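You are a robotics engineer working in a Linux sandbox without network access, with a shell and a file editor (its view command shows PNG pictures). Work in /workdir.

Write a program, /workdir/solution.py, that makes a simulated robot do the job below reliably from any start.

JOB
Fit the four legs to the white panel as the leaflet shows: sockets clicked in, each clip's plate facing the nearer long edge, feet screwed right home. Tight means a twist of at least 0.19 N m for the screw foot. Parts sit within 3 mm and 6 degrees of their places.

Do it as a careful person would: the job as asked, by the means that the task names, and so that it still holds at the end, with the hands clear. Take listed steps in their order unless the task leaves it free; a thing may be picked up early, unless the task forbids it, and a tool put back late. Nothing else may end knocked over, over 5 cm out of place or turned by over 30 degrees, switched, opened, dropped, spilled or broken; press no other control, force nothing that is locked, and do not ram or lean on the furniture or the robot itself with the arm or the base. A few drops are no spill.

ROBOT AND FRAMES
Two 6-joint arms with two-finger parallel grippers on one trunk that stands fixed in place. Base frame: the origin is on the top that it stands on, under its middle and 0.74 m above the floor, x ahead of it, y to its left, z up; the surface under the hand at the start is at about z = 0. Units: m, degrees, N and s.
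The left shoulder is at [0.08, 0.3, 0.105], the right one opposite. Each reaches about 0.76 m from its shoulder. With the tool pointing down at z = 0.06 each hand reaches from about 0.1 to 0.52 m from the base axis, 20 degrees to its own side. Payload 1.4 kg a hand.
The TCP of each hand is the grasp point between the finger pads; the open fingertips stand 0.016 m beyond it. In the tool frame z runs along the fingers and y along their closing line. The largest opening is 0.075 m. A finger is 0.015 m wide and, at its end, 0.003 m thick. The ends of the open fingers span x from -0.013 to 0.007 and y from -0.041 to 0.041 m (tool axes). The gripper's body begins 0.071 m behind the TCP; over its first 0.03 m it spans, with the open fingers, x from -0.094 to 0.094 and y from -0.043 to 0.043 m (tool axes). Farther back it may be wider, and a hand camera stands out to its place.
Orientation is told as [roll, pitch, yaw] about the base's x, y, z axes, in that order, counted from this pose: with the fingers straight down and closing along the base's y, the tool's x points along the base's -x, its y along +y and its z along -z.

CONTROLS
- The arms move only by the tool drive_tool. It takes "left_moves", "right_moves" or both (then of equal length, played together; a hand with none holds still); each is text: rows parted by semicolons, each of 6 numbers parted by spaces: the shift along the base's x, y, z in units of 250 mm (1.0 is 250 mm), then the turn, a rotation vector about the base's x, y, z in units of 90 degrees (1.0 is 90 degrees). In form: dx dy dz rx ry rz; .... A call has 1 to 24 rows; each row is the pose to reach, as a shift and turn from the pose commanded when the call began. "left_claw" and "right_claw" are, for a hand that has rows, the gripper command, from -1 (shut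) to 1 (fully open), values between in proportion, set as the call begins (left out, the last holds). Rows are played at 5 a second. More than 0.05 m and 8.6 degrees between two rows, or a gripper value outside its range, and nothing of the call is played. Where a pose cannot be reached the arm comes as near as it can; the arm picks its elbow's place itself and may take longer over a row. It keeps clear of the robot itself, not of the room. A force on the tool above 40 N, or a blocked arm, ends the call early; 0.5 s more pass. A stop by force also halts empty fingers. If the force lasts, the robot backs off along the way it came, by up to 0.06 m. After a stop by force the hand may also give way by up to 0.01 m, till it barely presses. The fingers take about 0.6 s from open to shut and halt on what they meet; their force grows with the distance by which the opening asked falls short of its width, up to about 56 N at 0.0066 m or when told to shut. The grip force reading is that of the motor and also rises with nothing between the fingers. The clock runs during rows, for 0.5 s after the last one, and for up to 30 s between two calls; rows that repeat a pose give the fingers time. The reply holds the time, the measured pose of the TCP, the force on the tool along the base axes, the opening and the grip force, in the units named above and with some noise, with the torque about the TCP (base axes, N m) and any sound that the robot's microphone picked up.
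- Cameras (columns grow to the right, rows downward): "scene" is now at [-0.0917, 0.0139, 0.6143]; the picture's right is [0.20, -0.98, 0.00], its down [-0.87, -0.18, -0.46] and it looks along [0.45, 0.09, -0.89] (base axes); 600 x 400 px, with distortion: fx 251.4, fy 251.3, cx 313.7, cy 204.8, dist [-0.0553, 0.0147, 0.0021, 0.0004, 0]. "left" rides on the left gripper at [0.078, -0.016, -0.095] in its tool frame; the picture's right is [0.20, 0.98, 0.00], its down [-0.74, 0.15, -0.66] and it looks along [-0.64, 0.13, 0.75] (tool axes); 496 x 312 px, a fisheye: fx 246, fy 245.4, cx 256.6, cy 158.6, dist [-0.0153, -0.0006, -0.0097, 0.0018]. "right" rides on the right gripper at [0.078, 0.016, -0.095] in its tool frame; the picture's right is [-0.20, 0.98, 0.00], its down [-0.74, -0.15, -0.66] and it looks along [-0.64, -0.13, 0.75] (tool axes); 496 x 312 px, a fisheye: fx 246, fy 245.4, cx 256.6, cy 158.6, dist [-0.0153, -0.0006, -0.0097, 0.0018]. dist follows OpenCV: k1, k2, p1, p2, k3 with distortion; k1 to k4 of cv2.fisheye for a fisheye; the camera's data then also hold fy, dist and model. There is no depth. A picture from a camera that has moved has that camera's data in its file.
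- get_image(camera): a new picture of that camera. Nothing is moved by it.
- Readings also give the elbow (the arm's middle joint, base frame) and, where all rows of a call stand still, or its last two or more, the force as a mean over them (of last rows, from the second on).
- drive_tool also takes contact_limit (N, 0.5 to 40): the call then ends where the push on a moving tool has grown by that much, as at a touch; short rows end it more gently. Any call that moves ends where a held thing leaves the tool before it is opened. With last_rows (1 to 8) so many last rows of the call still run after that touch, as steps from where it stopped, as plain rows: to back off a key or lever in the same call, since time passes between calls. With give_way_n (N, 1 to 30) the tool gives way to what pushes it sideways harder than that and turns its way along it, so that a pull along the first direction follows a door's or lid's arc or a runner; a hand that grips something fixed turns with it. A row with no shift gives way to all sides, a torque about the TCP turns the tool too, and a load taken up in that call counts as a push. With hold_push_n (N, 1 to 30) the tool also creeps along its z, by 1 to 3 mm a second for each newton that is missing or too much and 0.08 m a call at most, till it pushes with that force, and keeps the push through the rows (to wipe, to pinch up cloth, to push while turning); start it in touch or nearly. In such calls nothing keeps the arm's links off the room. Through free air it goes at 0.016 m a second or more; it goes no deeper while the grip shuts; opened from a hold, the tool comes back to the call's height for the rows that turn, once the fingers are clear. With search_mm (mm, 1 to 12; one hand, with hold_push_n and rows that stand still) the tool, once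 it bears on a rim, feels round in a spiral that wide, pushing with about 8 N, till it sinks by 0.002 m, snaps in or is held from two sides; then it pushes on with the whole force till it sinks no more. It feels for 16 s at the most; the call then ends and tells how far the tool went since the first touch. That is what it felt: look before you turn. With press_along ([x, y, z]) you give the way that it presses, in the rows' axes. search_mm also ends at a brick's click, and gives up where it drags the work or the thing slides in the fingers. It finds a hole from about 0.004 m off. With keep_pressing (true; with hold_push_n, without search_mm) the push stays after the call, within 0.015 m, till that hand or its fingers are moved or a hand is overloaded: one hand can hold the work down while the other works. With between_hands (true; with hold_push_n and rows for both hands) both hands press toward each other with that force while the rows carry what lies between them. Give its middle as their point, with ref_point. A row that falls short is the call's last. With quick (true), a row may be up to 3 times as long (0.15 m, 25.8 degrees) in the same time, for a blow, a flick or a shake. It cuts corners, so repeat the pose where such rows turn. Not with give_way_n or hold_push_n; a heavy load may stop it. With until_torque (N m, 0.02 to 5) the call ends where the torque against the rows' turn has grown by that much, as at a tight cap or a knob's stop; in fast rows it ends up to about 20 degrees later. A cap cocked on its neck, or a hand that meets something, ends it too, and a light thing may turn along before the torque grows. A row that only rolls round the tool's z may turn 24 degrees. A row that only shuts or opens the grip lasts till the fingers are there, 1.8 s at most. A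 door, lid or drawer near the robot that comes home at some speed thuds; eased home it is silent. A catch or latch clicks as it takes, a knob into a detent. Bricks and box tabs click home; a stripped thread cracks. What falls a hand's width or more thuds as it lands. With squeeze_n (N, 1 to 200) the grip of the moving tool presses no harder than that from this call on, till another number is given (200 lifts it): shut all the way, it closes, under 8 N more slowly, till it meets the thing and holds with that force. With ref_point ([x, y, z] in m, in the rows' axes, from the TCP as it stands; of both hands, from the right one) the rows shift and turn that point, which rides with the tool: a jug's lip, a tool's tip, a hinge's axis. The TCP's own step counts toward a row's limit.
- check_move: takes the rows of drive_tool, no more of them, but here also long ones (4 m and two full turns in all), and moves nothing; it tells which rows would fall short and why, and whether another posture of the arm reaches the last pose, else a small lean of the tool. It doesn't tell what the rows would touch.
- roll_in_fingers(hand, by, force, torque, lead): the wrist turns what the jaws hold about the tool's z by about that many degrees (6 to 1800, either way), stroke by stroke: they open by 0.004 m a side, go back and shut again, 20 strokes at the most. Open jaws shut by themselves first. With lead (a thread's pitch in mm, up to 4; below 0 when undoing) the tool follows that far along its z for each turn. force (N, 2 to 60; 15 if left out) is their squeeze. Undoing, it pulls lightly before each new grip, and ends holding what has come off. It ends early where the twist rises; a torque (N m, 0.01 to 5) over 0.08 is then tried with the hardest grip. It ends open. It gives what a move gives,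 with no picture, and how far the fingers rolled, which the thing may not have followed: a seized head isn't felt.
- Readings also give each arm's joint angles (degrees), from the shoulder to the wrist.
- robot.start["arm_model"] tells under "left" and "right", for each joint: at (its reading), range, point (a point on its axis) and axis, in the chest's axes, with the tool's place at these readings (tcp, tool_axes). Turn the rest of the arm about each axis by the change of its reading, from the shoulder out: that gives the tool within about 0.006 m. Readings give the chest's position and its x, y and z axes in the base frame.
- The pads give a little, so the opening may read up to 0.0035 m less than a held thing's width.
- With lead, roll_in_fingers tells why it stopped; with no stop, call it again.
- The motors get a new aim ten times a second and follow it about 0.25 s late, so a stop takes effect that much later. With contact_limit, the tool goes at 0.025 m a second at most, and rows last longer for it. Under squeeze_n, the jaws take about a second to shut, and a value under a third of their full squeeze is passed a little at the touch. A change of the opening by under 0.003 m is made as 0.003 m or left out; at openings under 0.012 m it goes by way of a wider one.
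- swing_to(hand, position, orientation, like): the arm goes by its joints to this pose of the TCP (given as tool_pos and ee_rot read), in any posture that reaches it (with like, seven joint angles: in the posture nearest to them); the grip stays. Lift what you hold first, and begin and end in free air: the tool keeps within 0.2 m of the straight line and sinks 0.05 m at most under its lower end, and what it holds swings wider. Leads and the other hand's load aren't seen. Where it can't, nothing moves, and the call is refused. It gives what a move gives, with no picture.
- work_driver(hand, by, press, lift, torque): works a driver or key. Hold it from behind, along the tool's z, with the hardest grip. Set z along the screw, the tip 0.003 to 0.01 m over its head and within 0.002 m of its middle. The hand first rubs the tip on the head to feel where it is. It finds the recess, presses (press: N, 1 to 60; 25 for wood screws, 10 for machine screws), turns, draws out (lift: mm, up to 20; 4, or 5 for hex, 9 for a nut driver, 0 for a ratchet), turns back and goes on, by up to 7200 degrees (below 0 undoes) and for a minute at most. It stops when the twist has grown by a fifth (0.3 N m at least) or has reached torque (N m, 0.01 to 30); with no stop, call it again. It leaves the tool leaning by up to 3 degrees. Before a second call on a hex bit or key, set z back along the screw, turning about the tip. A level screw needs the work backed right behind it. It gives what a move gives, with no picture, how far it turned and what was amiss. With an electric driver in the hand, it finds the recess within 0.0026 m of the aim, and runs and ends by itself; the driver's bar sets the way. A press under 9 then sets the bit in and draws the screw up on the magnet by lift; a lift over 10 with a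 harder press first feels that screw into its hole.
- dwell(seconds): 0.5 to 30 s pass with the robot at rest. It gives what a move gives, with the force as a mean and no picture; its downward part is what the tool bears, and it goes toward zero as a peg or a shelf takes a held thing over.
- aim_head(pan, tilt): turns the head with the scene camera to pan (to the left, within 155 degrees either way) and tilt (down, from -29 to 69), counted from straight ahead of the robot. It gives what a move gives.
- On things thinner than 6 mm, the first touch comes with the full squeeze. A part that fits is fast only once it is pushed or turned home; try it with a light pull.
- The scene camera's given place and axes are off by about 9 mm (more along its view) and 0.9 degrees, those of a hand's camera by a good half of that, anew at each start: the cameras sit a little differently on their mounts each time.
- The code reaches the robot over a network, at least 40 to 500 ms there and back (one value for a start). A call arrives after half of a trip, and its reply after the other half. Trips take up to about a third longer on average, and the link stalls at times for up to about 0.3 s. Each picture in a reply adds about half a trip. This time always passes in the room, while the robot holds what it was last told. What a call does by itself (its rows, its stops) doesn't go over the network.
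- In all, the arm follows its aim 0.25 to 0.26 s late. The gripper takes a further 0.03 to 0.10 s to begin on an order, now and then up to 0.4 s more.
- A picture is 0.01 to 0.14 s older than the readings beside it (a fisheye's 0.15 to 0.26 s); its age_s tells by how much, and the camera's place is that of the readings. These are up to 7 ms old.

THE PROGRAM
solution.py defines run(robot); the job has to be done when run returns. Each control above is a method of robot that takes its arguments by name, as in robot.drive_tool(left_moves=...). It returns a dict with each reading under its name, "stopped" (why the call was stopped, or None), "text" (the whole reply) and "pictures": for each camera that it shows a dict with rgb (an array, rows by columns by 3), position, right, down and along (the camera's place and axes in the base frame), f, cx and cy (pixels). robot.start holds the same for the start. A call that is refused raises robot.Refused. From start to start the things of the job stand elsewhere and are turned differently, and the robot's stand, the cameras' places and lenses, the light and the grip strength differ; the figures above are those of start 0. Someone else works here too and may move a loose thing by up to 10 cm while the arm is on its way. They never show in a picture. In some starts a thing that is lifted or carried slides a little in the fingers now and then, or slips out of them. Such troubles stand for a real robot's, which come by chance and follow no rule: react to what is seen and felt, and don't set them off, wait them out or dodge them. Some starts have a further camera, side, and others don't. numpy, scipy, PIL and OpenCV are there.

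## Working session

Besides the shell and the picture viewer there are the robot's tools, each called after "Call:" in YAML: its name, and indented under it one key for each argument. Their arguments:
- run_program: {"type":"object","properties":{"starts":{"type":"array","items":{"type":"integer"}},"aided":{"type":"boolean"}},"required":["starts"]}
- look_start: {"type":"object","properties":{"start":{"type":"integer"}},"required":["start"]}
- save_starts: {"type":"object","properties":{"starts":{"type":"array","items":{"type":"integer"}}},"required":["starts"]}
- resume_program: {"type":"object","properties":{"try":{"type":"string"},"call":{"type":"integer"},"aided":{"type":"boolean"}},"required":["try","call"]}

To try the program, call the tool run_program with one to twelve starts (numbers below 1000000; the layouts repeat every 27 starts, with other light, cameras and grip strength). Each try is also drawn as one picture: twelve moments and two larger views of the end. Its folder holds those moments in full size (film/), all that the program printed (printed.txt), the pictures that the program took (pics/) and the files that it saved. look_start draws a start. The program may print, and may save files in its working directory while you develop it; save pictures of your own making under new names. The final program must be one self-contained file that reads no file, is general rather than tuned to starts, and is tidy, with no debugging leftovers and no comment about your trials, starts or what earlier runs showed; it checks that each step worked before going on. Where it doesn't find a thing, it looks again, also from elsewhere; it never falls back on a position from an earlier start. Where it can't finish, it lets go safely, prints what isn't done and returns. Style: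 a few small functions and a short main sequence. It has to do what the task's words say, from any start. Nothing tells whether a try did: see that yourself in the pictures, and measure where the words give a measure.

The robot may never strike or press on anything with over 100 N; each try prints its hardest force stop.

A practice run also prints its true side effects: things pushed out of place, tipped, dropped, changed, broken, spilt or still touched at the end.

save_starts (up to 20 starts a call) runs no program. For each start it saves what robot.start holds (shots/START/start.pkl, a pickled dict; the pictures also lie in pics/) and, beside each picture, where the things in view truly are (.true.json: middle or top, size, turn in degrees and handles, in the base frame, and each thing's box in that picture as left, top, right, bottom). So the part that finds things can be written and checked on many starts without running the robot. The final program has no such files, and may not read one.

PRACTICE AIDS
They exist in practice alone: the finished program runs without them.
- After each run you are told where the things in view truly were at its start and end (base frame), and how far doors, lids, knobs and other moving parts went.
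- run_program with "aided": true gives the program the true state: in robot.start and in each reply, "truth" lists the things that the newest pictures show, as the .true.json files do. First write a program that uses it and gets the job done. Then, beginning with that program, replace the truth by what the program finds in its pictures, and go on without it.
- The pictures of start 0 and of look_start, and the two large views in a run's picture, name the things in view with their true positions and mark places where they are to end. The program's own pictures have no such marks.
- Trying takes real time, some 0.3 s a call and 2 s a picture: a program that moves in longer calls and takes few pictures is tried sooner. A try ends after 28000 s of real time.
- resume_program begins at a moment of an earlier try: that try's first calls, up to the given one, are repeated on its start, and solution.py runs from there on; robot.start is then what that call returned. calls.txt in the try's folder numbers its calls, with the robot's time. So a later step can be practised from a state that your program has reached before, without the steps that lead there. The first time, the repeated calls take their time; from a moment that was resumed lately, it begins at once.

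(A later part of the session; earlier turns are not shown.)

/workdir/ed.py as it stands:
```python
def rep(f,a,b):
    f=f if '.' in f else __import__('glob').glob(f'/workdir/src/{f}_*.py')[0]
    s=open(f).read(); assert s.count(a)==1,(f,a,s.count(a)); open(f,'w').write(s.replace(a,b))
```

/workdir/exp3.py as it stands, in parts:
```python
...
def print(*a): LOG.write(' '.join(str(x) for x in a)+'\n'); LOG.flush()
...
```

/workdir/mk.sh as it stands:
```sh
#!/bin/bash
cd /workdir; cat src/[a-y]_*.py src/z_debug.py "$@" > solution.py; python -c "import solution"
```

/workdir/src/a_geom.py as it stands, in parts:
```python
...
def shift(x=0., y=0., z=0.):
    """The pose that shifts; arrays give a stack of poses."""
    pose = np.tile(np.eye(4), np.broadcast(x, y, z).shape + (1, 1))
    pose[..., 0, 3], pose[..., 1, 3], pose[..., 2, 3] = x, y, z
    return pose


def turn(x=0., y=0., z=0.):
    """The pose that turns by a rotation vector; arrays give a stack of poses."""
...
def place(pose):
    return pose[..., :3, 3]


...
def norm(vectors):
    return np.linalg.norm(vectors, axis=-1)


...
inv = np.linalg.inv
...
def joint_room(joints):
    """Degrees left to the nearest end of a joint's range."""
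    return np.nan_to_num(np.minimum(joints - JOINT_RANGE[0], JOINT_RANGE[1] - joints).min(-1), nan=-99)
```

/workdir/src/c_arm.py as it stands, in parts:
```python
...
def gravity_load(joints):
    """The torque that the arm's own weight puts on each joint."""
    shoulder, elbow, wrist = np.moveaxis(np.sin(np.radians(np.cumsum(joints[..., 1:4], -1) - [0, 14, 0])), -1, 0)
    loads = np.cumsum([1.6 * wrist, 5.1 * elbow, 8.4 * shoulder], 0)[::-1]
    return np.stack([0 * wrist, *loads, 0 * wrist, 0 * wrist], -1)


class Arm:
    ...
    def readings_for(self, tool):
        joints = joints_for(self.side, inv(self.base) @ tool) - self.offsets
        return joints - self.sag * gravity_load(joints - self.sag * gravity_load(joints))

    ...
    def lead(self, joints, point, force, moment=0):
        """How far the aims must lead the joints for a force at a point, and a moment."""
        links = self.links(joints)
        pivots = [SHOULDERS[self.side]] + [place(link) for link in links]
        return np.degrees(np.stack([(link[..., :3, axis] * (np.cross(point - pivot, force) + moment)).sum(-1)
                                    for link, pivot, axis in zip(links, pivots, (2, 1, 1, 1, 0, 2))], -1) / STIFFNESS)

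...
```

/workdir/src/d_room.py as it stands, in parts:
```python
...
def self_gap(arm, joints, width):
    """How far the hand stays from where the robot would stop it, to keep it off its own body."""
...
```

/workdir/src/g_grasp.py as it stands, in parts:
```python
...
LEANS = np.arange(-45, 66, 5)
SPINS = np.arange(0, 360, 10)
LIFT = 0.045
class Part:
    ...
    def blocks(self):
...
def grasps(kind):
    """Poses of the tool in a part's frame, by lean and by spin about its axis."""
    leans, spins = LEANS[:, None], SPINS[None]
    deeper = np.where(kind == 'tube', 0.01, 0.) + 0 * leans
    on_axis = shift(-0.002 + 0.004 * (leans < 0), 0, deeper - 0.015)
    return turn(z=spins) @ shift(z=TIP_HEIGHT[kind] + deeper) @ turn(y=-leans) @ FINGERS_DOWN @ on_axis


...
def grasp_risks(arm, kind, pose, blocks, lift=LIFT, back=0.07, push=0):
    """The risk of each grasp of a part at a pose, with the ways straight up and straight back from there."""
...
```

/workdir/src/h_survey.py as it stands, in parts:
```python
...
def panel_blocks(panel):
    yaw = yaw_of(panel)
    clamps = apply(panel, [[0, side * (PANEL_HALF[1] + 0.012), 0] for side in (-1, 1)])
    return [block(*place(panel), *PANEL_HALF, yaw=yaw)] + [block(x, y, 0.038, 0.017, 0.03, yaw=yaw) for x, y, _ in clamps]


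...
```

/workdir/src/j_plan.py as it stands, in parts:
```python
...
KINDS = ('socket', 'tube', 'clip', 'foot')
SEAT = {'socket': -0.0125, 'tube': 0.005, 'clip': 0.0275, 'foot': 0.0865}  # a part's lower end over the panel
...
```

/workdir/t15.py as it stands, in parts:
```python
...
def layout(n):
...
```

```bash
cd /workdir; cut -c1-260 runs/025_start12/log.txt | head -90
```

```text
150 move socket leg 0 risk 1.459 left [0.2735 0.4964 0.0348] direct
151       trail right [-0.9 -0.3 -0.2  1.  -0.6 -1.1] [-49. -20. 100.  79.   1.   1.]
152   grasp lean 10 risk 1.459
153       trail left [-0.5  0.   0.5  0.1 -0.4 -0.3] [ 42.   2. 102.  67.  -0.   1.]
155   look 0.7604 [0.273 0.496 0.036] tilt 1 | ok off [8 1 2] tilt 0 yaw -90
155   grasp lean 10 risk 1.515
156       trail left [-0.2  0.2  0.2  0.1  0.1  0. ] [ 43.   3. 105.  64.  -0.   1.]
158   look 0.748 [0.274 0.496 0.036] tilt 1 | ok off [9 1 2] tilt 0 yaw -90
158   grasp lean 10 risk 1.501
159       trail left [-0.3 -0.1  0.9 -0.4  0.1 -0. ] [ 43.   4. 108.  60.  -0.   1.]
161   look 0.7566 [0.274 0.496 0.036] tilt 0 | ok off [9 1 2] tilt 0 yaw -90
161   grasp lean 10 risk 1.518
166   shut [-0.3 -0.2 -1.4] 38.3
172   load 0.6328 [-0.5  1.   0. ] [ 0.1 -0.6 -0. ] 38.3 [0.273 0.497 0.081] tilt 1 | ok off [8 2 2] tilt 0 yaw -91
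172   carry risk 1.888
173       trail left [-0.4  0.7 -1.   0.3 -0.3  0.1] [-23.  25.  81.  67.   1.   1.]
177   load 0.6605 [ 0.7 -0.4  0.1] [ 0.   0.1 -0. ] 38.3 [0.407 0.147 0.057] tilt 0 | ok off [ 6 -2 -1] tilt 0 yaw -156
177   mouth 0.418 [ 0.   0.9 -1.4]
186     push 10 [-1.7  0.8 11.6] [-0.6  0.6 11.2]
187     push 18 [-1.9  0.9 11. ] [ 1.3 -0.1 19.3]
189     eased [-1.5  0.7 12.1] [ 0.6 -0.2  3.2]
189    hop [0. 0.] False [-1.5  0.7 -0.4] [ 0.6 -0.2  3.2]
198     push 10 [-2.   0.9 11.7] [-2.1  0.4  8.9]
199     push 18 [-2.4  1.1 11.2] [-1.   1.  16.6]
201     eased [-2.1  0.9 12.2] [-0.7  0.3  3. ]
201    hop [0.3 0. ] False [-1.8  0.9 -0.3] [-0.7  0.3  3. ]
210     push 10 [0.1 0.  6.4] [-0.6  0.2  7.1]
211     push 18 [-0.2  0.1  4. ] [ 0.6  0.  16.8]
212 !! drive_tool  heard: snap
212     push 24 [-0.4  0.3 -1.4] [ 0.9  1.1 22.3]
214     eased [ 0.3 -0.   0.2] [1.  0.6 5.1]
214    hop [0.3 0. ] True [  0.7  -0.1 -12.3] [1.  0.6 5.1]
214   seated [-0.1  0.1  0.2] [1.  0.6 5.1]
223   fitted 0.758 [ 0.1  0.2 -0.8] [0.  0.8 0. ] [0.41  0.148 0.025] tilt 1 | ok off [ 5 -2 -1] tilt 0 yaw -156
223 move socket leg 1 risk 1.529 left [0.2746 0.6469 0.0369] direct
224   grasp lean 15 risk 1.529
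225       trail left [ 0.1  0.6 -0.6  0.3  0.1  0.2] [59. 22. 77. 68.  4. 17.]
227   look 0.752 [0.275 0.645 0.037] tilt 0 | ok off [10  0  3] tilt 0 yaw -90
227   grasp lean 15 risk 1.548
228       trail left [-0.1  0.3  0.6 -0.6  0.3 -0.2] [59. 23. 81. 64.  4. 17.]
230   look 0.7573 [0.275 0.646 0.037] tilt 0 | ok off [10  0  3] tilt 0 yaw -90
230   grasp lean 15 risk 1.579
231       trail left [-0.2  0.6  0.5 -0.6  0.4 -0.2] [59. 24. 83. 60.  4. 17.]
233   look 0.7411 [0.275 0.646 0.037] tilt 0 | ok off [10  0  3] tilt 0 yaw -90
233   grasp lean 15 risk 1.633
238   shut [-0.5  0.6 -0.8] 38.3
244   load 0.5819 [0.1 1.2 0.5] [-0.3  0.2  0.1] 38.3 [0.273 0.647 0.083] tilt 1 | ok off [10  1  3] tilt 0 yaw -90
244   carry risk 1.546
245       trail left [-0.2  0.5  0.5 -0.3 -0.2  0. ] [ 9. 14. 95. 57.  4. 12.]
249   load 0.6238 [ 0.2 -0.  -0.1] [-0.1 -0.7  0. ] 38.3 [0.412 0.347 0.059] tilt 1 | ok off [8 0 1] tilt 1 yaw -136
249   mouth 0.3496 [ 0.7  2.  -0.8]
257     push 10 [-1.6  0.3  8.6] [0.3 0.9 7.4]
258     push 18 [-2.   0.3  5. ] [ 0.6  0.2 15.1]
259 !! drive_tool  heard: snap
259     push 24 [-2.   0.2  0.6] [ 0.5 -0.7 20.3]
261     eased [-0.8  0.5  1.8] [ 1.1 -1.5  4.5]
261    hop [0. 0.] True [ -1.2   0.4 -10.7] [ 1.1 -1.5  4.5]
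261   seated [0.4 0.1 1.8] [ 1.1 -1.5  4.5]
270   fitted 0.7651 [0.6 1.6 1.3] [-0.9 -0.6 -0. ] [0.413 0.35  0.027] tilt 1 | ok off [8 0 0] tilt 2 yaw -138
270 move socket leg 2 risk 1.841 left [0.3736 0.7287 0.0379] direct
271   grasp lean 25 risk 1.841
272       trail left [ 0.1 -0.   0.7 -0.5 -0.5 -0.2] [55. 41. 50. 66.  2.  3.]
274   look 0.7318 [0.373 0.727 0.037] tilt 0 | ok off [10  0  3] tilt 0 yaw 23
274   grasp lean 25 risk 1.836
275       trail left [-0.1 -0.6  0.3 -0.3 -0.2 -0.2] [54. 41. 57. 60.  1.  3.]
277   look 0.7278 [0.373 0.726 0.037] tilt 0 | ok off [10  0  3] tilt 0 yaw 23
277   grasp lean 25 risk 1.847
278       trail left [-0.1  0.5  0.6 -0.7 -0.3 -0.4] [54. 42. 57. 57.  1.  3.]
280   look 0.7367 [0.373 0.726 0.036] tilt 0 | ok off [10 -1  2] tilt 0 yaw 23
280   grasp lean 25 risk 1.902
289   shut [ 0.7 -0.6  2.1] 38.9
295   load 0.6865 [-1.   0.8 -0.8] [ 0.3 -0.3 -0.1] 38.9 [0.374 0.727 0.084] tilt 1 | ok off [10  0  2] tilt 1 yaw 23
295   carry risk 1.249
296       trail left [ 0.3 -0.1  0.8 -1.1  0.   0.2] [-35. -17. 127.  47.   1.  -1.]
300   load 0.642 [ 0.8 -0.1  0.3] [ 0.1 -0.1 -0. ] 38.9 [0.27  0.148 0.059] tilt 0 | ok off [ 6 -1  0] tilt 1 yaw -63
300   mouth 0.3189 [0.2 0.4 0.3]
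310     push 10 [ 0.4 -0.2  5.7] [ 1.4 -1.5  7.1]
311     push 18 [-0.4  1.1  3. ] [ 1.8 -0.8 15.8]
312 !! drive_tool  heard: snap
312     push 24 [-1.5  2.3 -2.9] [ 1.8 -1.3 16.6]
314     eased [ 1.2 -0.1  0.4] [ 1.2 -0.3  0.6]
314    hop [0. 0.] True [  1.3   0.2 -12.1] [ 1.2 -0.3  0.6]
314   seated [-0.  -0.3  0.4] [ 1.2 -0.3  0.6]
323   fitted 0.7748 [0.7 0.3 1. ] [0.7 0.2 0. ] [0.271 0.149 0.026] tilt 1 | ok off [ 6 -1  0] tilt 1 yaw -63
323 move socket leg 3 risk 4.24 left [0.4309 0.5418 0.0165] direct
324   grasp lean 40 risk 4.24
325       trail left [ 0.1  0.4  0.5 -0.1 -0.2  0.4] [29. 39. 55. 78. -3. 20.]
327   look 0.6739 [0.424 0.54  0.023] tilt 35 | ok off [10 -2  1] tilt 35 yaw 130
327   grasp lean 40 risk 4.404
328       trail left [-0.1 -0.4  0.2  0.1 -0.6 -0.3] [28. 39. 61. 74. -8. 14.]
```

```bash
cd /workdir; ls runs/025_start12 | head -20; tail -5 runs/025_start12/calls.txt | cut -c1-400; head -c 1500 runs/026_start12/printed.txt; echo; head -c 1500 runs/027_start12/printed.txt; grep -l "reach" runs/02*/printed.txt
```

```text
calls.txt
film
film.png
log.txt
pics
printed.txt
shot_161_pick.pkl
shot_172_load.pkl
shot_177_load.pkl
shot_223_fitted0.pkl
shot_233_pick.pkl
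shot_244_load.pkl
shot_249_load.pkl
shot_270_fitted1.pkl
shot_280_pick.pkl
shot_295_load.pkl
shot_300_load.pkl
shot_323_fitted2.pkl
shot_333_pick.pkl
shot_350_load.pkl
1198 1375.5 s drive_tool
1199 1376.6 s drive_tool
1200 1378.2 s drive_tool
1201 1379.8 s drive_tool
1202 1381.1 s drive_tool
t: 462.2
left_tool_pos: [0.2547, 0.344, 0.0446]
left_ee_rot: [1.4, -37.0, 35.7]
left_wrist_force: [2.2, 1.6, 11.2]
left_torque: [0.12, -0.25, -0.01]
left_grip_width: 0.0386
left_gripper_force: 50.2
left_joint angles: [-1.2, -37.8, 0.0, 152.2, 34.5, 111.1, 29.0]
left_elbow: [-0.082, 0.297, 0.314]
left hand out of reach, approached as far as the arm can: row 1 (row 1: the arm would meet the robot's body; short by 0.009 m and 2.0 degrees)
right_tool_pos: [0.1924, -0.4544, 0.2121]
right_ee_rot: [0.0, -20.2, -50.2]
right_wrist_force: [-0.5, -0.1, 0.1]
right_torque: [0.0, -0.01, -0.03]
right_grip_width: 0.0751
right_gripper_force: 0.0
right_joint angles: [-49.3, -19.9, 0.0, 100.5, 79.3, 90.3, 0.9]
right_elbow: [0.014, -0.247, 0.3529]
left joints allow a turn about the tool's z of: [0.0, -60.0]
chest position: [-0.0001, 0.0, 0.1049]
chest axes: [[1.0, 0.0, 0.0001], [0.0, 1.0, 0.0001], [-0.0001, -0.0001, 1.0]]
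head pan, tilt: [14.9, 57.9]
5 [  1.1 -37.2 153.4  37.1 -20.2 -29.1] [[0.2383 0.3407 0.0315]] left hand would fall short: row 1 (row 1: the arm would meet the robot's body; short by 0.021 m and 5.0 degrees; no clear posture reaches the last pose from here; it does with the tool turned by [-8.0, 13.0, 2.0] degrees about the base axes)
10 [  1.1 -36.5 154.6  39.7 -19.1 -29.2] [[0.2211 0.3374 0.0199]] left hand would fall short: row 1 (row 1: the arm would meet the robot's body; short by 0.042 m and 10.0 degrees; no clear posture reaches the last pose from here; it does with the t
Traceback (most recent call last):
  File "solution.py", line 1261, in run
    go('dither %.1f %d' % (amp, n), [T + amp * (-1) ** i * (1 - i / n) for i in range(n + 1)])
    ~~^^^^^^^^^^^^^^^^^^^^^^^^^^^^^^^^^^^^^^^^^^^^^^^^^^^^^^^^^^^^^^^^^^^^^^^^^^^^^^^^^^^^^^^^
  File "solution.py", line 1255, in go
    q = arm.joints; arm.drive(aims); out.append((tag, q, np.array(aims), arm.joints, arm.force, arm.torque, arm.reply['t']))
                    ~~~~~~~~~^^^^^^
  File "solution.py", line 267, in drive
    return self.read(self.robot.drive_tool(**options))
                     ~~~~~~~~~~~~~~~~~~~~~^^^^^^^^^^^
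  File "solution.py", line 1223, in f
    s.calls += 1; r = getattr(s.r, k)(**a); s.note(r)
                      ~~~~~~~~~~~~~~~^^^^^
Refused: row 1 steps farther than a row can; nothing moved
runs/026_start12/printed.txt
```

```bash
cd /workdir; for r in 020 021 022 023; do echo == $r; ls runs/${r}_start12 | tr '\n' ' ' | cut -c1-200; echo; cat runs/${r}_start12/log.txt runs/${r}_start12/printed.txt 2>/dev/null | cut -c1-330 | tail -22; done
```

```text
== 020
calls.txt film film.png log.txt pics printed.txt shots.pkl solution.py state_down.pkl state_in.pkl 

    s1 foot ([0.405, 0.35, 0.122], 0, 30.0) tube ([0.405, 0.35, 0.07], 0, -24.0) socket ([0.405, 0.35, 0.026], 0, -71.0) clip ([0.399, 0.35, 0.055], 0, -90.0) rel 54.0000
2 [0.03 0.04 0.01] [ 0.04 -0.11  0.01 -2.   -0.6  17.3 ] [-0.5085 -0.2987 -2.4124]
    s2 foot ([0.405, 0.35, 0.121], 0, -80.0) tube ([0.405, 0.35, 0.07], 0, -31.0) socket ([0.405, 0.35, 0.026], 0, -71.0) clip ([0.399, 0.35, 0.055], 0, -90.0) rel 311.0000
3 [0.04 0.03 0.06] [ 0.01 -0.1   0.06  0.6  -0.2  16.3 ] [-0.9035 -1.1674 -4.7232]
    s3 foot ([0.405, 0.35, 0.12], 0, 170.0) tube ([0.405, 0.35, 0.07], 0, -38.0) socket ([0.405, 0.35, 0.026], 0, -71.0) clip ([0.399, 0.35, 0.055], 0, -90.0) rel 208.0000
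4 [0.04 0.01 0.01] [ 0.   -0.04  0.01 -0.3  -0.3  15.7 ] [-0.7063 -0.8611 -3.007 ]
    s4 foot ([0.405, 0.35, 0.119], 0, 60.0) tube ([0.405, 0.35, 0.07], 0, -45.0) socket ([0.405, 0.35, 0.026], 0, -71.0) clip ([0.399, 0.35, 0.055], 0, -90.0) rel 105.0000
5 [0.05 0.02 0.05] [ 0.06 -0.06  0.05 -1.4  -1.   17.1 ] [-0.0178 -1.7093 -2.4535]
    s5 foot ([0.405, 0.35, 0.118], 0, -50.0) tube ([0.405, 0.35, 0.07], 0, -51.0) socket ([0.405, 0.35, 0.026], 0, -72.0) clip ([0.399, 0.35, 0.055], 0, -90.0) rel 1.0000
6 [0.04 0.04 0.05] [ 0.02 -0.1   0.05 -1.8  -0.7  16.7 ] [-0.1014 -0.8012 -2.5717]
    s6 foot ([0.405, 0.35, 0.117], 0, -159.0) tube ([0.405, 0.35, 0.07], 0, -58.0) socket ([0.405, 0.35, 0.026], 0, -72.0) clip ([0.399, 0.35, 0.055], 0, -90.0) rel 259.0000
7 [0.02 0.07 0.04] [-0.03 -0.08  0.04 -0.8  -0.4  16.7 ] [-1.2955 -1.0001 -2.7032]
    s7 foot ([0.405, 0.35, 0.116], 0, 91.0) tube ([0.405, 0.35, 0.07], 0, -64.0) socket ([0.405, 0.35, 0.026], 0, -72.0) clip ([0.399, 0.35, 0.055], 0, -90.0) rel 155.0000
8 [0.04 0.05 0.04] [-0.03 -0.08  0.04  0.6  -0.5  16.3 ] [ 0.4952 -2.0217 -4.7906]
    s8 foot ([0.405, 0.35, 0.116], 0, -19.0) tube ([0.405, 0.35, 0.07], 0, -71.0) socket ([0.405, 0.35, 0.026], 0, -72.0) clip ([0.399, 0.35, 0.055], 0, -91.0) rel 52.0000
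9 [0.04 0.05 0.05] [ 0.04 -0.1   0.05 -1.3  -0.1  15.7 ] [-0.1071 -0.9049 -2.6571]
    s9 foot ([0.406, 0.35, 0.115], 0, -128.0) tube ([0.406, 0.35, 0.07], 0, -78.0) socket ([0.405, 0.35, 0.026], 0, -72.0) clip ([0.399, 0.35, 0.055], 0, -91.0) rel 310.0000
10 [0.09 0.06 0.08] [-0.01 -0.01  0.08  0.2  -1.1  18.3 ] [-0.9136 -1.1748 -2.2022]
    s10 foot ([0.405, 0.35, 0.114], 0, 122.0) tube ([0.405, 0.35, 0.07], 0, -160.0) socket ([0.405, 0.35, 0.026], 0, -72.0) clip ([0.399, 0.35, 0.055], 0, -91.0) rel 282.0000
11 [0.11 0.03 0.06] [-0.    0.02  0.06 -0.7  -0.6  18.  ] [-1.2218 -1.8815 -2.0935]
    s11 foot ([0.405, 0.35, 0.114], 0, 12.0) tube ([0.405, 0.35, 0.07], 0, 90.0) socket ([0.405, 0.35, 0.026], 0, -73.0) clip ([0.399, 0.35, 0.055], 0, -92.0) rel 282.0000
CHECKPOINT down call 450
== 021
calls.txt film film.png log.txt pics printed.txt shots.pkl solution.py 

    turned foot ([0.399, 0.349, 0.114], 5, -166.0) tube ([0.402, 0.349, 0.071], 5, -68.0) socket ([0.405, 0.35, 0.026], 0, -77.0) clip ([0.397, 0.35, 0.055], 1, -98.0) rel 262.0000
    open foot ([0.405, 0.35, 0.114], 0, -167.0) tube ([0.405, 0.35, 0.07], 0, -69.0) socket ([0.405, 0.35, 0.026], 0, -77.0) clip ([0.399, 0.351, 0.055], 0, -98.0) rel 262.0000
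LOAD 33 5 90 3 0.4000 [-0.01 -0.07  0.03  0.5   0.4  27.4 ]
give [-0.2205  0.9118  0.3808  0.7027 -0.124  -0.4363]
again [-0.   -0.09  0.01  0.6   1.1  34.1 ] [-0.0364  0.0314  0.0888 -0.0099  0.0212 -0.1476]
tilted [ 0.19 -0.12  0.05 -1.6  -1.7  31.8 ] 
    tilted foot ([0.405, 0.356, 0.114], 4, -166.0) tube ([0.405, 0.353, 0.07], 4, -68.0) socket ([0.405, 0.35, 0.026], 1, -77.0) clip ([0.399, 0.352, 0.055], 1, -96.0) rel 262.0000
  a 10 [ 0.29 -0.12  0.22  0.7  -1.3  31.4 ]  0
  a -10 [ 0.24 -0.05  0.26  1.   -1.8  34.  ]  0
  a -30 [ 0.25 -0.19  0.23 -2.7  -2.8  31.7 ]  0
    turned foot ([0.405, 0.358, 0.114], 5, 135.0) tube ([0.405, 0.354, 0.071], 5, -127.0) socket ([0.405, 0.35, 0.026], 1, -79.0) clip ([0.399, 0.354, 0.055], 1, -109.0) rel 262.0000
    open foot ([0.405, 0.35, 0.114], 0, 134.0) tube ([0.405, 0.35, 0.07], 0, -128.0) socket ([0.405, 0.35, 0.026], 0, -79.0) clip ([0.399, 0.352, 0.055], 0, -111.0) rel 262.0000
LOAD 33 6 0 3 0.4000 [ 0.02 -0.11  0.    0.9  -0.1  27.  ]
give [-0.0487  1.0802  0.2935  0.8332  0.0962 -0.2055]
again [ 0.01 -0.18  0.03  0.2   0.3  32.1 ] [-0.1414  0.0506 -0.0103  0.1931  0.0103 -0.0751]
tilted [ 0.04 -0.4   0.   -4.5   0.6  32.3 ] 
    tilted foot ([0.413, 0.35, 0.114], 6, 134.0) tube ([0.409, 0.35, 0.071], 6, -128.0) socket ([0.405, 0.35, 0.026], 1, -79.0) clip ([0.401, 0.353, 0.055], 1, -110.0) rel 262.0000
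  a 10 [-0.03 -0.39  0.25 -1.4   0.3  32.8 ]  0
  a -10 [ 0.1  -0.4   0.21 -3.5   0.1  31.2 ]  0
  a -30 [ 0.1  -0.32  0.27 -2.3  -0.2  32.6 ]  0
    turned foot ([0.413, 0.35, 0.114], 5, 76.0) tube ([0.409, 0.35, 0.071], 5, 175.0) socket ([0.405, 0.35, 0.026], 1, -82.0) clip ([0.404, 0.356, 0.055], 1, -152.0) rel 261.0000
    open foot ([0.405, 0.35, 0.114], 0, 74.0) tube ([0.405, 0.35, 0.07], 0, 174.0) socket ([0.405, 0.35, 0.026], 0, -82.0) clip ([0.402, 0.355, 0.055], 0, -155.0) rel 260.0000
== 022
calls.txt film film.png log.txt pics printed.txt shots.pkl solution.py 

free -1 [0.02 0.02 0.04 0.03 0.02 0.02] 0.0250
free 1 [-0.   -0.02 -0.01 -0.05 -0.02 -0.05] -0.0250
LOAD 36 6 180 3 0.4000 Mz [0.06 0.13 0.18 0.2  0.24 0.3  0.26] mean [ 0.077  0.022  0.218  2.95  -0.2   34.7  ] Fmax 35.6147
    turned foot ([0.397, 0.35, 0.114], 6, -47.0) tube ([0.401, 0.35, 0.071], 6, 53.0) socket ([0.405, 0.35, 0.026], 1, -76.0) clip ([0.397, 0.35, 0.055], 3, -96.0) rel 260.0000
heard 0
LOAD 36 7 180 3 0.5000 Mz [0.04 0.3  0.29 0.36 0.24 0.27 0.27] mean [ 0.067  0.097  0.288  2.433 -0.417 35.25 ] Fmax 37.0471
    turned foot ([0.397, 0.348, 0.115], 6, -106.0) tube ([0.401, 0.349, 0.071], 6, -7.0) socket ([0.405, 0.35, 0.026], 1, -82.0) clip ([0.397, 0.351, 0.055], 2, -103.0) rel 261.0000
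heard 0
LOAD 36 8 180 3 0.6000 Mz [0.07 0.44 0.29 0.28 0.27 0.32 0.3 ] mean [ 0.082  0.09   0.317  1.833 -0.383 34.55 ] Fmax 36.0364
    turned foot ([0.394, 0.349, 0.115], 8, -166.0) tube ([0.4, 0.349, 0.071], 8, -67.0) socket ([0.405, 0.35, 0.027], 2, -94.0) clip ([0.396, 0.352, 0.056], 4, -117.0) rel 261.0000
heard 0
LOAD 36 8 180 0 0.9000 Mz [0.05 0.4  0.22 0.27 0.36 0.19 0.19] mean [ 0.015  0.297  0.272 -1.083 -0.617 32.783] Fmax 36.1311
    turned foot ([0.399, 0.348, 0.114], 5, 134.0) tube ([0.402, 0.349, 0.071], 5, -127.0) socket ([0.405, 0.35, 0.026], 0, -101.0) clip ([0.399, 0.353, 0.055], 1, -128.0) rel 261.0000
heard 0
LOAD 36 9 180 4 0.8000 Mz [0.03 0.34 0.31 0.36 0.3  0.31 0.27] mean [ 0.038  0.115  0.315  3.    -0.1   34.467] Fmax 35.9929
    turned foot ([0.392, 0.349, 0.115], 9, 74.0) tube ([0.399, 0.35, 0.072], 9, 173.0) socket ([0.404, 0.35, 0.027], 3, -123.0) clip ([0.398, 0.355, 0.056], 4, -155.0) rel 261.0000
heard 0
    end foot ([0.405, 0.35, 0.114], 0, 73.0) tube ([0.405, 0.35, 0.07], 0, 172.0) socket ([0.405, 0.35, 0.026], 0, -123.0) clip ([0.403, 0.355, 0.055], 0, -153.0) rel 261.0000
== 023
calls.txt film film.png log.txt pics printed.txt shots.pkl solution.py 

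shut t 622.3000 [-0.4 -0.3  1.2] [ 0.1  0.  -0. ] F [-1.4, -0.8, 0.7] M [-0.01, -0.11, -0.02] w 31.0 g 51.3000 
30 [ 0.142 -0.09 ] lag 1.5 [ 0.8 -0.1  1.3] (([0.267, 0.103, 0.176], 0, -38.0), ([0.267, 0.103, 0.132], 0, 43.0), 279.0) [] 
25 [ 0.195 -0.138] lag 1.7 [1.  1.  1.8] (([0.268, 0.103, 0.176], 0, -42.0), ([0.268, 0.103, 0.132], 0, 43.0), 275.0) [] 
20 [ 0.428 -0.342] lag 3.7 [1.2 0.4 1.2] (([0.27, 0.102, 0.175], 0, -45.0), ([0.271, 0.102, 0.131], 0, 42.0), 273.0) [] 
15 [ 0.585 -0.525] lag 4.3 [ 2.2 -0.9  1.6] (([0.272, 0.101, 0.175], 0, -50.0), ([0.272, 0.101, 0.131], 1, 41.0), 269.0) [] 
10 [ 0.923 -0.858] lag 6.6 [ 2.6 -1.4  0.5] (([0.275, 0.099, 0.174], 1, -52.0), ([0.276, 0.099, 0.13], 1, 40.0), 268.0) [] 
5 [ 1.16 -1.06] lag 7.7 [ 3.  -3.1  2. ] (([0.277, 0.099, 0.173], 1, -56.0), ([0.277, 0.098, 0.13], 1, 39.0), 265.0) [] 
0 [ 0.465 -0.442] lag 3.5 [ 0.8 -0.1  0. ] (([0.273, 0.101, 0.173], 0, -65.0), ([0.273, 0.101, 0.129], 0, 34.0), 261.0) [] 
-5 [ 0.81  -0.745] lag 6.0 [ 1.4 -1.   0.8] (([0.273, 0.101, 0.173], 0, -67.0), ([0.273, 0.101, 0.129], 0, 32.0), 261.0) [] 
-10 [ 1.032 -0.92 ] lag 6.6 [ 0.8 -0.8  0.3] (([0.275, 0.101, 0.174], 0, -72.0), ([0.276, 0.101, 0.13], 0, 28.0), 260.0) [] 
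-15 [ 0.995 -0.867] lag 6.1 [ 1.  -3.3 -0.1] (([0.276, 0.099, 0.174], 1, -77.0), ([0.276, 0.1, 0.13], 1, 23.0), 260.0) [] 
-20 [ 0.88  -0.825] lag 5.9 [-0.4 -0.8 -0.4] (([0.275, 0.098, 0.174], 1, -82.0), ([0.275, 0.099, 0.13], 1, 18.0), 260.0) [] 
-10 [-0.122  0.058] lag -0.6 [0.7 1.4 1.1] (([0.268, 0.101, 0.175], 1, -79.0), ([0.267, 0.102, 0.131], 1, 21.0), 260.0) [] 
0 [-0.495  0.415] lag -3.2 [-0.3  2.3  0. ] (([0.263, 0.104, 0.176], 2, -72.0), ([0.261, 0.105, 0.132], 2, 23.0), 265.0) [] 
5 [-0.568  0.52 ] lag -2.8 [1.4 3.7 1.5] (([0.261, 0.105, 0.177], 2, -66.0), ([0.26, 0.106, 0.133], 2, 24.0), 270.0) [] 
10 [-0.648  0.55 ] lag -3.1 [0.6 4.1 0.7] (([0.261, 0.105, 0.177], 2, -62.0), ([0.26, 0.106, 0.133], 2, 24.0), 274.0) [] 
15 [-0.652  0.598] lag -3.3 [1.  5.1 2.1] (([0.26, 0.107, 0.179], 1, -57.0), ([0.259, 0.107, 0.135], 1, 24.0), 279.0) [] 
20 [-0.822  0.745] lag -4.0 [-0.2  6.4  0.5] (([0.26, 0.107, 0.18], 1, -52.0), ([0.258, 0.108, 0.136], 2, 25.0), 283.0) [] 
30 [-0.062  0.06 ] lag -0.1 [1.6 1.8 0.4] (([0.265, 0.105, 0.178], 1, -39.0), ([0.265, 0.105, 0.134], 1, 23.0), 298.0) [] 
40 [-0.07   0.068] lag 0.3 [ 0.8  3.8 -0.5] (([0.266, 0.104, 0.176], 0, -28.0), ([0.265, 0.104, 0.132], 0, 22.0), 310.0) [] 
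50 [-0.18   0.165] lag -1.0 [-0.3  3.8  0.6] (([0.265, 0.104, 0.176], 1, -19.0), ([0.264, 0.104, 0.132], 1, 22.0), 319.0) [] 
60 [-0.08   0.057] lag -0.1 [ 0.1  1.8 -1.6] (([0.265, 0.104, 0.176], 1, -8.0), ([0.265, 0.104, 0.132], 1, 22.0), 330.0) [] 
```

```bash
cd /workdir; cat > e1.py <<'E'
from ed import rep
rep('g',"TIP_HEIGHT = {'socket': 0.023, 'tube': 0.05,","TIP_HEIGHT = {'socket': 0.023, 'tube': 0.075,")
rep('g',"LIFT = 0.045\n","LIFT = 0.045\nBACK = 0.05\n")
rep('g',"lift=LIFT, back=0.07, push=0","lift=LIFT, back=BACK, push=0")
rep('g',"        awkward += 2 * (gravity_load(joints[0])[:, 1] < 0.5)\n","        awkward += 2 * (gravity_load(joints[0])[:, 1] < 0.5) + (norm(pressing - joints[0]) / 20) ** 2\n")
E
python e1.py; ./mk.sh; cat > t32.py <<'E'
from t15 import *
b=layout(5)
for cx in 0.285,0.335:
  for cy in 0.1,0.15,0.2,0.25:
    b.panel=shift(cx,cy,0.018); b.loose=[]; b.fixed=panel_blocks(b.panel)+b.fixed[3:]
    for leg in range(4): b.legs[leg]={k:Part(k,b.hole(leg)@shift(z=SEAT[k])) for k in KINDS}
    out=[]
    for leg in range(4):
        hole=b.hole(leg); ch=[]
        for arm in b.arms:
            B=b.blocks(arm,b.legs[leg]['foot']); edge=hole@shift(0.016,0,0.005)
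            up=grasp_risks(arm,'foot',hole@shift(z=0.076),B,0.04,0,18)
            ti=grasp_risks(arm,'foot',edge@turn(y=7)@inv(edge)@hole@shift(z=0.076),B,0,0,36)
            for half in 6,5,4,3:
                w=np.maximum(ndimage.maximum_filter1d(up,2*half+1,axis=1,mode='wrap'),ndimage.maximum_filter1d(ti,5,axis=1,mode='wrap'))+24/half
                i,j=np.unravel_index(w.argmin(),w.shape); ch.append((w.min(),arm.side[0],LEANS[i],half,arm.readings_for(hole@shift(z=0.076)@grasps('foot')[i,j])[5]))
        c=min(ch); out.append('%s %.1f %s lean %d half %d q6 %.0f'%(place(hole)[:2].round(3),c[0]-24/c[3],*c[1:]))
    print(' | '.join(out))
E
python t32.py;  export OMP_NUM_THREADS=1; (python t15.py $(seq 0 13) > o0.txt & python t15.py $(seq 14 26) > o1.txt; wait); cat o0.txt o1.txt | cut -d']' -f2
```

```text
[0.355 0.   ] 2.5 l lean 35 half 6 q6 4 | [0.355 0.2  ] 1.4 l lean 25 half 6 q6 1 | [0.215 0.   ] 1.7 l lean 20 half 6 q6 -3 | [0.215 0.2  ] 4.0 l lean 10 half 4 q6 -12
[0.355 0.05 ] 1.7 l lean 30 half 6 q6 -0 | [0.355 0.25 ] 1.3 l lean 25 half 6 q6 0 | [0.215 0.05 ] 1.4 l lean 20 half 6 q6 2 | [0.215 0.25 ] inf l lean -45 half 3 q6 85
[0.355 0.1  ] 1.8 l lean 30 half 6 q6 -4 | [0.355 0.3  ] 1.3 l lean 25 half 6 q6 0 | [0.215 0.1  ] 1.6 l lean 20 half 6 q6 -2 | [0.215 0.3  ] inf l lean -45 half 3 q6 -0
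[0.355 0.15 ] 1.5 l lean 25 half 6 q6 3 | [0.355 0.35 ] 1.3 l lean 25 half 6 q6 -0 | [0.215 0.15 ] 2.5 l lean 15 half 6 q6 6 | [0.215 0.35 ] inf l lean -45 half 3 q6 -85
[0.405 0.   ] 2.0 l lean 30 half 5 q6 -1 | [0.405 0.2  ] 1.7 l lean 30 half 6 q6 4 | [0.265 0.   ] 1.9 r lean 25 half 6 q6 -4 | [0.265 0.2  ] 2.2 l lean 15 half 6 q6 4
[0.405 0.05 ] 1.6 l lean 30 half 5 q6 -6 | [0.405 0.25 ] 1.5 l lean 25 half 6 q6 2 | [0.265 0.05 ] 1.4 l lean 20 half 6 q6 -1 | [0.265 0.25 ] 2.6 l lean 10 half 6 q6 -3
[0.405 0.1  ] 1.7 l lean 30 half 6 q6 -0 | [0.405 0.3  ] 1.4 l lean 25 half 6 q6 0 | [0.265 0.1  ] 1.6 l lean 25 half 6 q6 -4 | [0.265 0.3  ] 2.5 l lean 10 half 6 q6 0
[0.405 0.15 ] 1.8 l lean 30 half 6 q6 -4 | [0.405 0.35 ] 1.5 l lean 25 half 6 q6 -2 | [0.265 0.15 ] 1.8 l lean 15 half 6 q6 4 | [0.265 0.35 ] 2.6 l lean 10 half 6 q6 3
 | l2 l2 l3 - | l0 l0 l0 l2 | r>14 l7 r>12 l5 l2 r>13 l5 | l0 l1 r0 r>3 l0 15s
 | l2 l2 l2 l3 | l0 l0 l1 l3 | l2 l3 r3 l>16 l7 | l0 l1 r0 l3 5s
 | l2 l2 l2 l2 | l0 l0 l0 l0 | r5 l4 r2 r>13 l6 | r0 l1 r0 r>3 l0 8s
 | l2 l2 l2 l5 | l0 l0 l0 l0 | l6 r>13 l5 l1 l2 | l0 l1 l1 r>4 l0 9s
 | l2 l2 l2 l5 | l0 l0 l0 l2 | l1 l1 r4 r>15 l7 | l1 r>3 l0 r1 l>11 l1 8s
 | l2 l2 l2 l4 | l0 l0 l0 l6 | r7 r>12 l5 r2 r>15 l7 | r0 l1 r0 l>6 l1 13s
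 | l2 l2 l2 l2 | l0 l0 l1 l3 | l3 l8 r2 r>14 l5 | l1 l1 r0 r>4 l0 9s
 | l2 l2 l2 l3 | l0 l0 l0 l1 | l3 l7 l2 r>14 l6 | l0 l0 r1 l1 8s
 | l2 l2 l2 l2 | l0 l0 l1 l1 | r>14 l7 r>12 l5 l2 r>12 l5 | l0 l3 r1 r>4 l0 13s
 | l2 l2 l2 l2 | l0 l0 l0 l2 | l4 r>12 l5 r2 r>13 l6 | l0 l1 r0 r>4 l0 10s
 | l2 l2 l2 l2 | l0 l0 l0 l4 | r4 l4 r2 r>15 l6 | r0 l1 r0 r>4 l1 6s
 | l2 l2 l2 l5 | l0 l0 l0 l0 | l4 r>12 l5 r2 r>13 l6 | l0 l1 r0 l5 7s
 | l2 l2 l2 l2 | l0 l0 l0 - | l4 l4 r6 r>13 l6 | l0 l0 r1 r>4 l0 9s
 | l2 l2 l2 l3 | l0 l0 l0 l4 | l5 l6 l1 l3 | l0 l1 r1 r>3 l0 5s
 | l2 l2 l3 l3 | l0 l0 l0 l1 | r9 r>12 l5 r2 r>13 l6 | r1 l4 r0 r>9 l0 12s
 | l2 l2 l2 l3 | l0 l0 l0 l1 | l3 l4 l2 r>16 l9 | r1 l1 r0 r>6 l1 7s
 | l2 l2 l2 l2 | l0 l0 l0 l1 | r8 r>12 l5 r3 r>13 l5 | l0 l2 r0 r>4 l0 11s
 | l2 l2 l15 - | l0 l0 l0 l0 | r>17 l10 r>12 l5 r2 l2 | r0 l0 r0 r>6 l0 9s
 | l2 l2 l2 l2 | l0 l0 l0 l3 | l2 l4 l2 r>13 l6 | l0 l1 r0 l2 6s
 | l2 l2 l3 l4 | l0 l0 l0 l1 | l2 l5 l3 r>15 l8 | l0 l0 l1 r>5 l1 5s
 | l2 l2 l2 l2 | l0 l0 l0 l1 | r10 r>12 l5 l2 r>14 l5 | l0 r>3 l0 r1 l>12 l0 13s
 | l2 l2 l3 l3 | l0 l0 l0 l5 | l4 r>12 l5 l2 r>15 l7 | r1 l1 l3 - 7s
 | l2 l2 l2 l3 | l0 l0 l0 l4 | l5 l8 l2 r>14 l7 | l0 l0 l1 l2 10s
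 | l2 l2 l2 - | l0 l0 l0 l2 | l6 r>12 l5 l2 r>13 l6 | l1 l2 r0 r>4 l0 13s
 | l2 l2 l2 l4 | l0 l0 l0 l1 | r6 r>12 l5 r2 r>14 l5 | r0 r>3 l0 r0 r5 11s
 | l2 l2 l2 l2 | l0 l0 l0 l3 | r8 r>12 l5 l2 r>13 l6 | l0 l0 r0 r>4 l0 12s
 | l2 l2 l2 l2 | l0 l0 l0 l0 | l5 r>12 l5 l2 r>12 l5 | l0 l3 r0 r>3 l0 9s
```

```bash
cd /workdir; cat > t33.py <<'E'
from t15 import *
b=layout(5); arm=b.arms[0]; np.set_printoptions(linewidth=250)
hole=shift(0.215,0.3,0.018)@turn(z=180)
for name,tilt,way,F,w in ('open',0,0,0,0.069),('push18',0,0,18,0.051),('wedge',6,0,36,0.051),('wedge side',6,90,36,0.051),('wedge away',6,180,36,0.051):
    edge=hole@turn(z=way)@shift(0.016,0,0.005); P=edge@turn(y=tilt)@inv(edge)@hole@shift(z=0.076)
    T=P@grasps('foot'); q=arm.readings_for(T); room=joint_room(q); q=np.nan_to_num(q); q2=q+arm.lead(q,place(P@shift(z=0.031)),[0,0,-F])
    g=np.minimum(self_gap(arm,q,w),self_gap(arm,q2,w)); g=np.where(np.minimum(room,joint_room(q2))>2,g*1000,-99)
    print(name); cols=np.arange(-11,12)+18
    print('    ',SPINS[cols]-180)
    for i in range(4,15): print('%4d'%LEANS[i],g[i,cols].round().astype(int))
E
python t33.py
```

```text
open
     [-110 -100  -90  -80  -70  -60  -50  -40  -30  -20  -10    0   10   20   30   40   50   60   70   80   90  100  110]
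 -25 [ 32  41 -99 -99 -99 -99 -99 -99 -99 -99 -99 -99 -99 -99 -99 -99 -99 -99 -99 -99 -99  41  32]
 -20 [ 36  44  45 -99 -99 -99 -99 -99 -99 -99 -99 -99 -99 -99 -99 -99 -99 -99 -99 -99  45  44  36]
 -15 [ 39  46  44  44  46 -99 -99 -99 -99 -99 -99 -99 -99 -99 -99 -99 -99 -99  46  44  44  46  39]
 -10 [ 42  45  44  44  45  48  52  50  42  38  37 -99  46  55  63  57  52  48  45  44  44  45  42]
  -5 [45 44 43 43 44 47 51 50 41 35 34 37 44 54 62 56 51 47 44 43 43 44 45]
   0 [45 43 42 43 45 49 53 51 41 34 32 35 43 53 65 59 53 49 45 43 42 43 45]
   5 [-99  43  42  43  45  48  53  50  39  31  29  32  39  51  64  58  53  48  45  43  42  43 -99]
  10 [-99 -99  42  42  44  48  52  49  36  27  24  27  35  48  63  57  52  48  44  42  42 -99 -99]
  15 [-99 -99  41  42  44  47  51  47  33  23  19  21  31  45  61  57  51  47  44  42  41 -99 -99]
  20 [-99 -99 -99  42  44  47  51  45  29  18  12  15  26  40  58  56  51  47  44  42 -99 -99 -99]
  25 [-99 -99 -99 -99  44  47  50  42  25  12   5   8  20  36  53  53  50  47  44 -99 -99 -99 -99]
push18
     [-110 -100  -90  -80  -70  -60  -50  -40  -30  -20  -10    0   10   20   30   40   50   60   70   80   90  100  110]
 -25 [ 34  45 -99 -99 -99 -99 -99 -99 -99 -99 -99 -99 -99 -99 -99 -99 -99 -99 -99 -99 -99  45  34]
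 -20 [ 35  44  53 -99 -99 -99 -99 -99 -99 -99 -99 -99 -99 -99 -99 -99 -99 -99 -99 -99  53  44  35]
 -15 [ 36  42  49  53  54 -99 -99 -99 -99 -99 -99 -99 -99 -99 -99 -99 -99 -99  54  53  49  42  36]
 -10 [ 35  39  45  51  53  55  58  50  42  38  37 -99  46  55  65  61  58  55  53  51  45  39  35]
  -5 [34 37 41 46 52 54 57 48 41 35 34 37 44 54 64 60 57 54 52 46 41 37 34]
   0 [33 35 39 44 49 55 57 46 37 32 31 34 41 51 63 63 59 55 49 44 39 35 33]
   5 [-99  35  37  39  43  47  52  43  32  25  23  26  34  45  58  57  52  47  43  39  37  35 -99]
  10 [-99 -99  36  36  38  41  44  39  27  18  14  18  26  39  52  48  44  41  38  36  36 -99 -99]
  15 [-99 -99  36  34  34  35  36  36  21  10   6   9  19  33  42  39  36  35  34  34  36 -99 -99]
  20 [-99 -99 -99  34  32  30  30  31  16   3  -4  -1  11  27  33  31  30  30  32  34 -99 -99 -99]
  25 [-99 -99 -99 -99  31  28  26  25  11  -5 -13 -10   3  20  26  25  26  28  31 -99 -99 -99 -99]
wedge
     [-110 -100  -90  -80  -70  -60  -50  -40  -30  -20  -10    0   10   20   30   40   50   60   70   80   90  100  110]
 -25 [ 10  28  41 -99 -99 -99 -99 -99 -99 -99 -99 -99 -99 -99 -99 -99 -99 -99 -99 -99  41  28  10]
 -20 [  4  20  36  43  44 -99 -99 -99 -99 -99 -99 -99 -99 -99 -99 -99 -99 -99  44  43  36  20   4]
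 -15 [  0  13  27  41  43  45  42  39  35  32 -99 -99 -99  48  55  51  47  45  43  41  27  13   0]
 -10 [-6  4 16 28 40 43 37 32 29 28 29 32 37 44 51 50 46 44 40 28 16  4 -6]
  -5 [-99  -5   4  13  23  33  33  26  20  17  18  21  27  35  44  49  43  33  23  13   4  -5 -99]
   0 [-99 -11  -4   5  13  22  30  21  14  10  10  13  20  29  39  38  30  22  13   5  -4 -11 -99]
   5 [-99 -99 -99  -6   0   6  12  17   7   0  -1   2  10  21  25  19  12   6   0  -6 -99 -99 -99]
  10 [-99 -99 -99 -99 -11  -8  -4   1   1  -8 -11  -8   2  10   5   1  -4  -8 -11 -99 -99 -99 -99]
  15 [-99 -99 -99 -99 -99 -19 -17 -15 -12 -15 -21 -17  -5  -8 -12 -15 -17 -19 -99 -99 -99 -99 -99]
  20 [-99 -99 -99 -99 -99 -99 -26 -25 -23 -21 -29 -25 -19 -21 -23 -25 -26 -99 -99 -99 -99 -99 -99]
  25 [-99 -99 -99 -99 -99 -99 -99 -99 -99 -32 -36 -37 -36 -32 -99 -99 -99 -99 -99 -99 -99 -99 -99]
wedge side
     [-110 -100  -90  -80  -70  -60  -50  -40  -30  -20  -10    0   10   20   30   40   50   60   70   80   90  100  110]
 -25 [-99 -99 -99 -99 -99 -99 -99 -99 -99 -99 -99 -99 -99 -99 -99 -99 -99 -99 -99 -99  51  31  12]
 -20 [-99 -99 -99 -99 -99 -99 -99 -99 -99 -99 -99 -99 -99 -99 -99 -99 -99 -99 -99  53  44  27  10]
 -15 [ 38  52 -99 -99 -99 -99 -99 -99 -99 -99 -99 -99 -99 -99 -99 -99 -99 -99  54  53  37  21   7]
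 -10 [ 35  46  54  54  55  57 -99 -99 -99 -99 -99 -99 -99 -99  65  61  57  55  53  44  30  16 -99]
  -5 [ 32  41  51  53  54  55  47  41  36  34  36  43  52  65  64  60  57  54  46  35  24  15 -99]
   0 [ 28  36  44  53  55  53  43  35  31  31  35  41  51  62  67  62  59  49  40  31  22 -99 -99]
   5 [ 26  30  35  40  46  50  37  27  21  19  22  30  41  54  58  51  44  38  32  27  22 -99 -99]
  10 [-99  27  27  29  32  35  33  20  11   7  10  19  32  44  40  36  32  29  27  25 -99 -99 -99]
  15 [-99 -99  23  20  19  19  21  14   2  -4  -1   9  23  26  24  22  22  22  24 -99 -99 -99 -99]
  20 [-99 -99  21  14   9   6   4   4  -6 -14 -12  -1  12  11  10  11  14  19  25 -99 -99 -99 -99]
  25 [-99 -99 -99  12   2  -5  -9 -12 -12 -23 -22 -10  -2  -2   0   4  10  18 -99 -99 -99 -99 -99]
wedge away
     [-110 -100  -90  -80  -70  -60  -50  -40  -30  -20  -10    0   10   20   30   40   50   60   70   80   90  100  110]
 -25 [ 49 -99 -99 -99 -99 -99 -99 -99 -99 -99 -99 -99 -99 -99 -99 -99 -99 -99 -99 -99 -99 -99  49]
 -20 [ 48 -99 -99 -99 -99 -99 -99 -99 -99 -99 -99 -99 -99 -99 -99 -99 -99 -99 -99 -99 -99 -99  48]
 -15 [ 48 -99 -99 -99 -99 -99 -99 -99 -99 -99 -99 -99 -99 -99 -99 -99 -99 -99 -99 -99 -99 -99  48]
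 -10 [-99 -99 -99 -99 -99 -99 -99 -99 -99 -99 -99 -99 -99 -99 -99 -99 -99 -99 -99 -99 -99 -99 -99]
  -5 [-99 -99 -99 -99 -99 -99 -99 -99 -99 -99 -99 -99 -99 -99 -99 -99 -99 -99 -99 -99 -99 -99 -99]
   0 [-99 -99 -99  64  65  68  71  61  50  44  41  44  52  62  76  75  71  68  65  64 -99 -99 -99]
   5 [-99 -99 -99  63  65  67  70  57  47  40  38  41  49  60  73  74  70  67  65  63 -99 -99 -99]
  10 [-99 -99 -99  60  62  64  66  51  38  29  25  28  37  50  65  71  67  64  62  60 -99 -99 -99]
  15 [-99 -99 -99  56  54  53  53  45  29  18  13  16  26  40  56  54  53  53  54  56 -99 -99 -99]
  20 [-99 -99 -99 -99  49  43  39  37  22   8   1   4  15  32  37  37  39  43  49 -99 -99 -99 -99]
  25 [-99 -99 -99 -99  46  36  28  23  15  -2 -11  -8   5  19  20  23  28  36  46 -99 -99 -99 -99]
```

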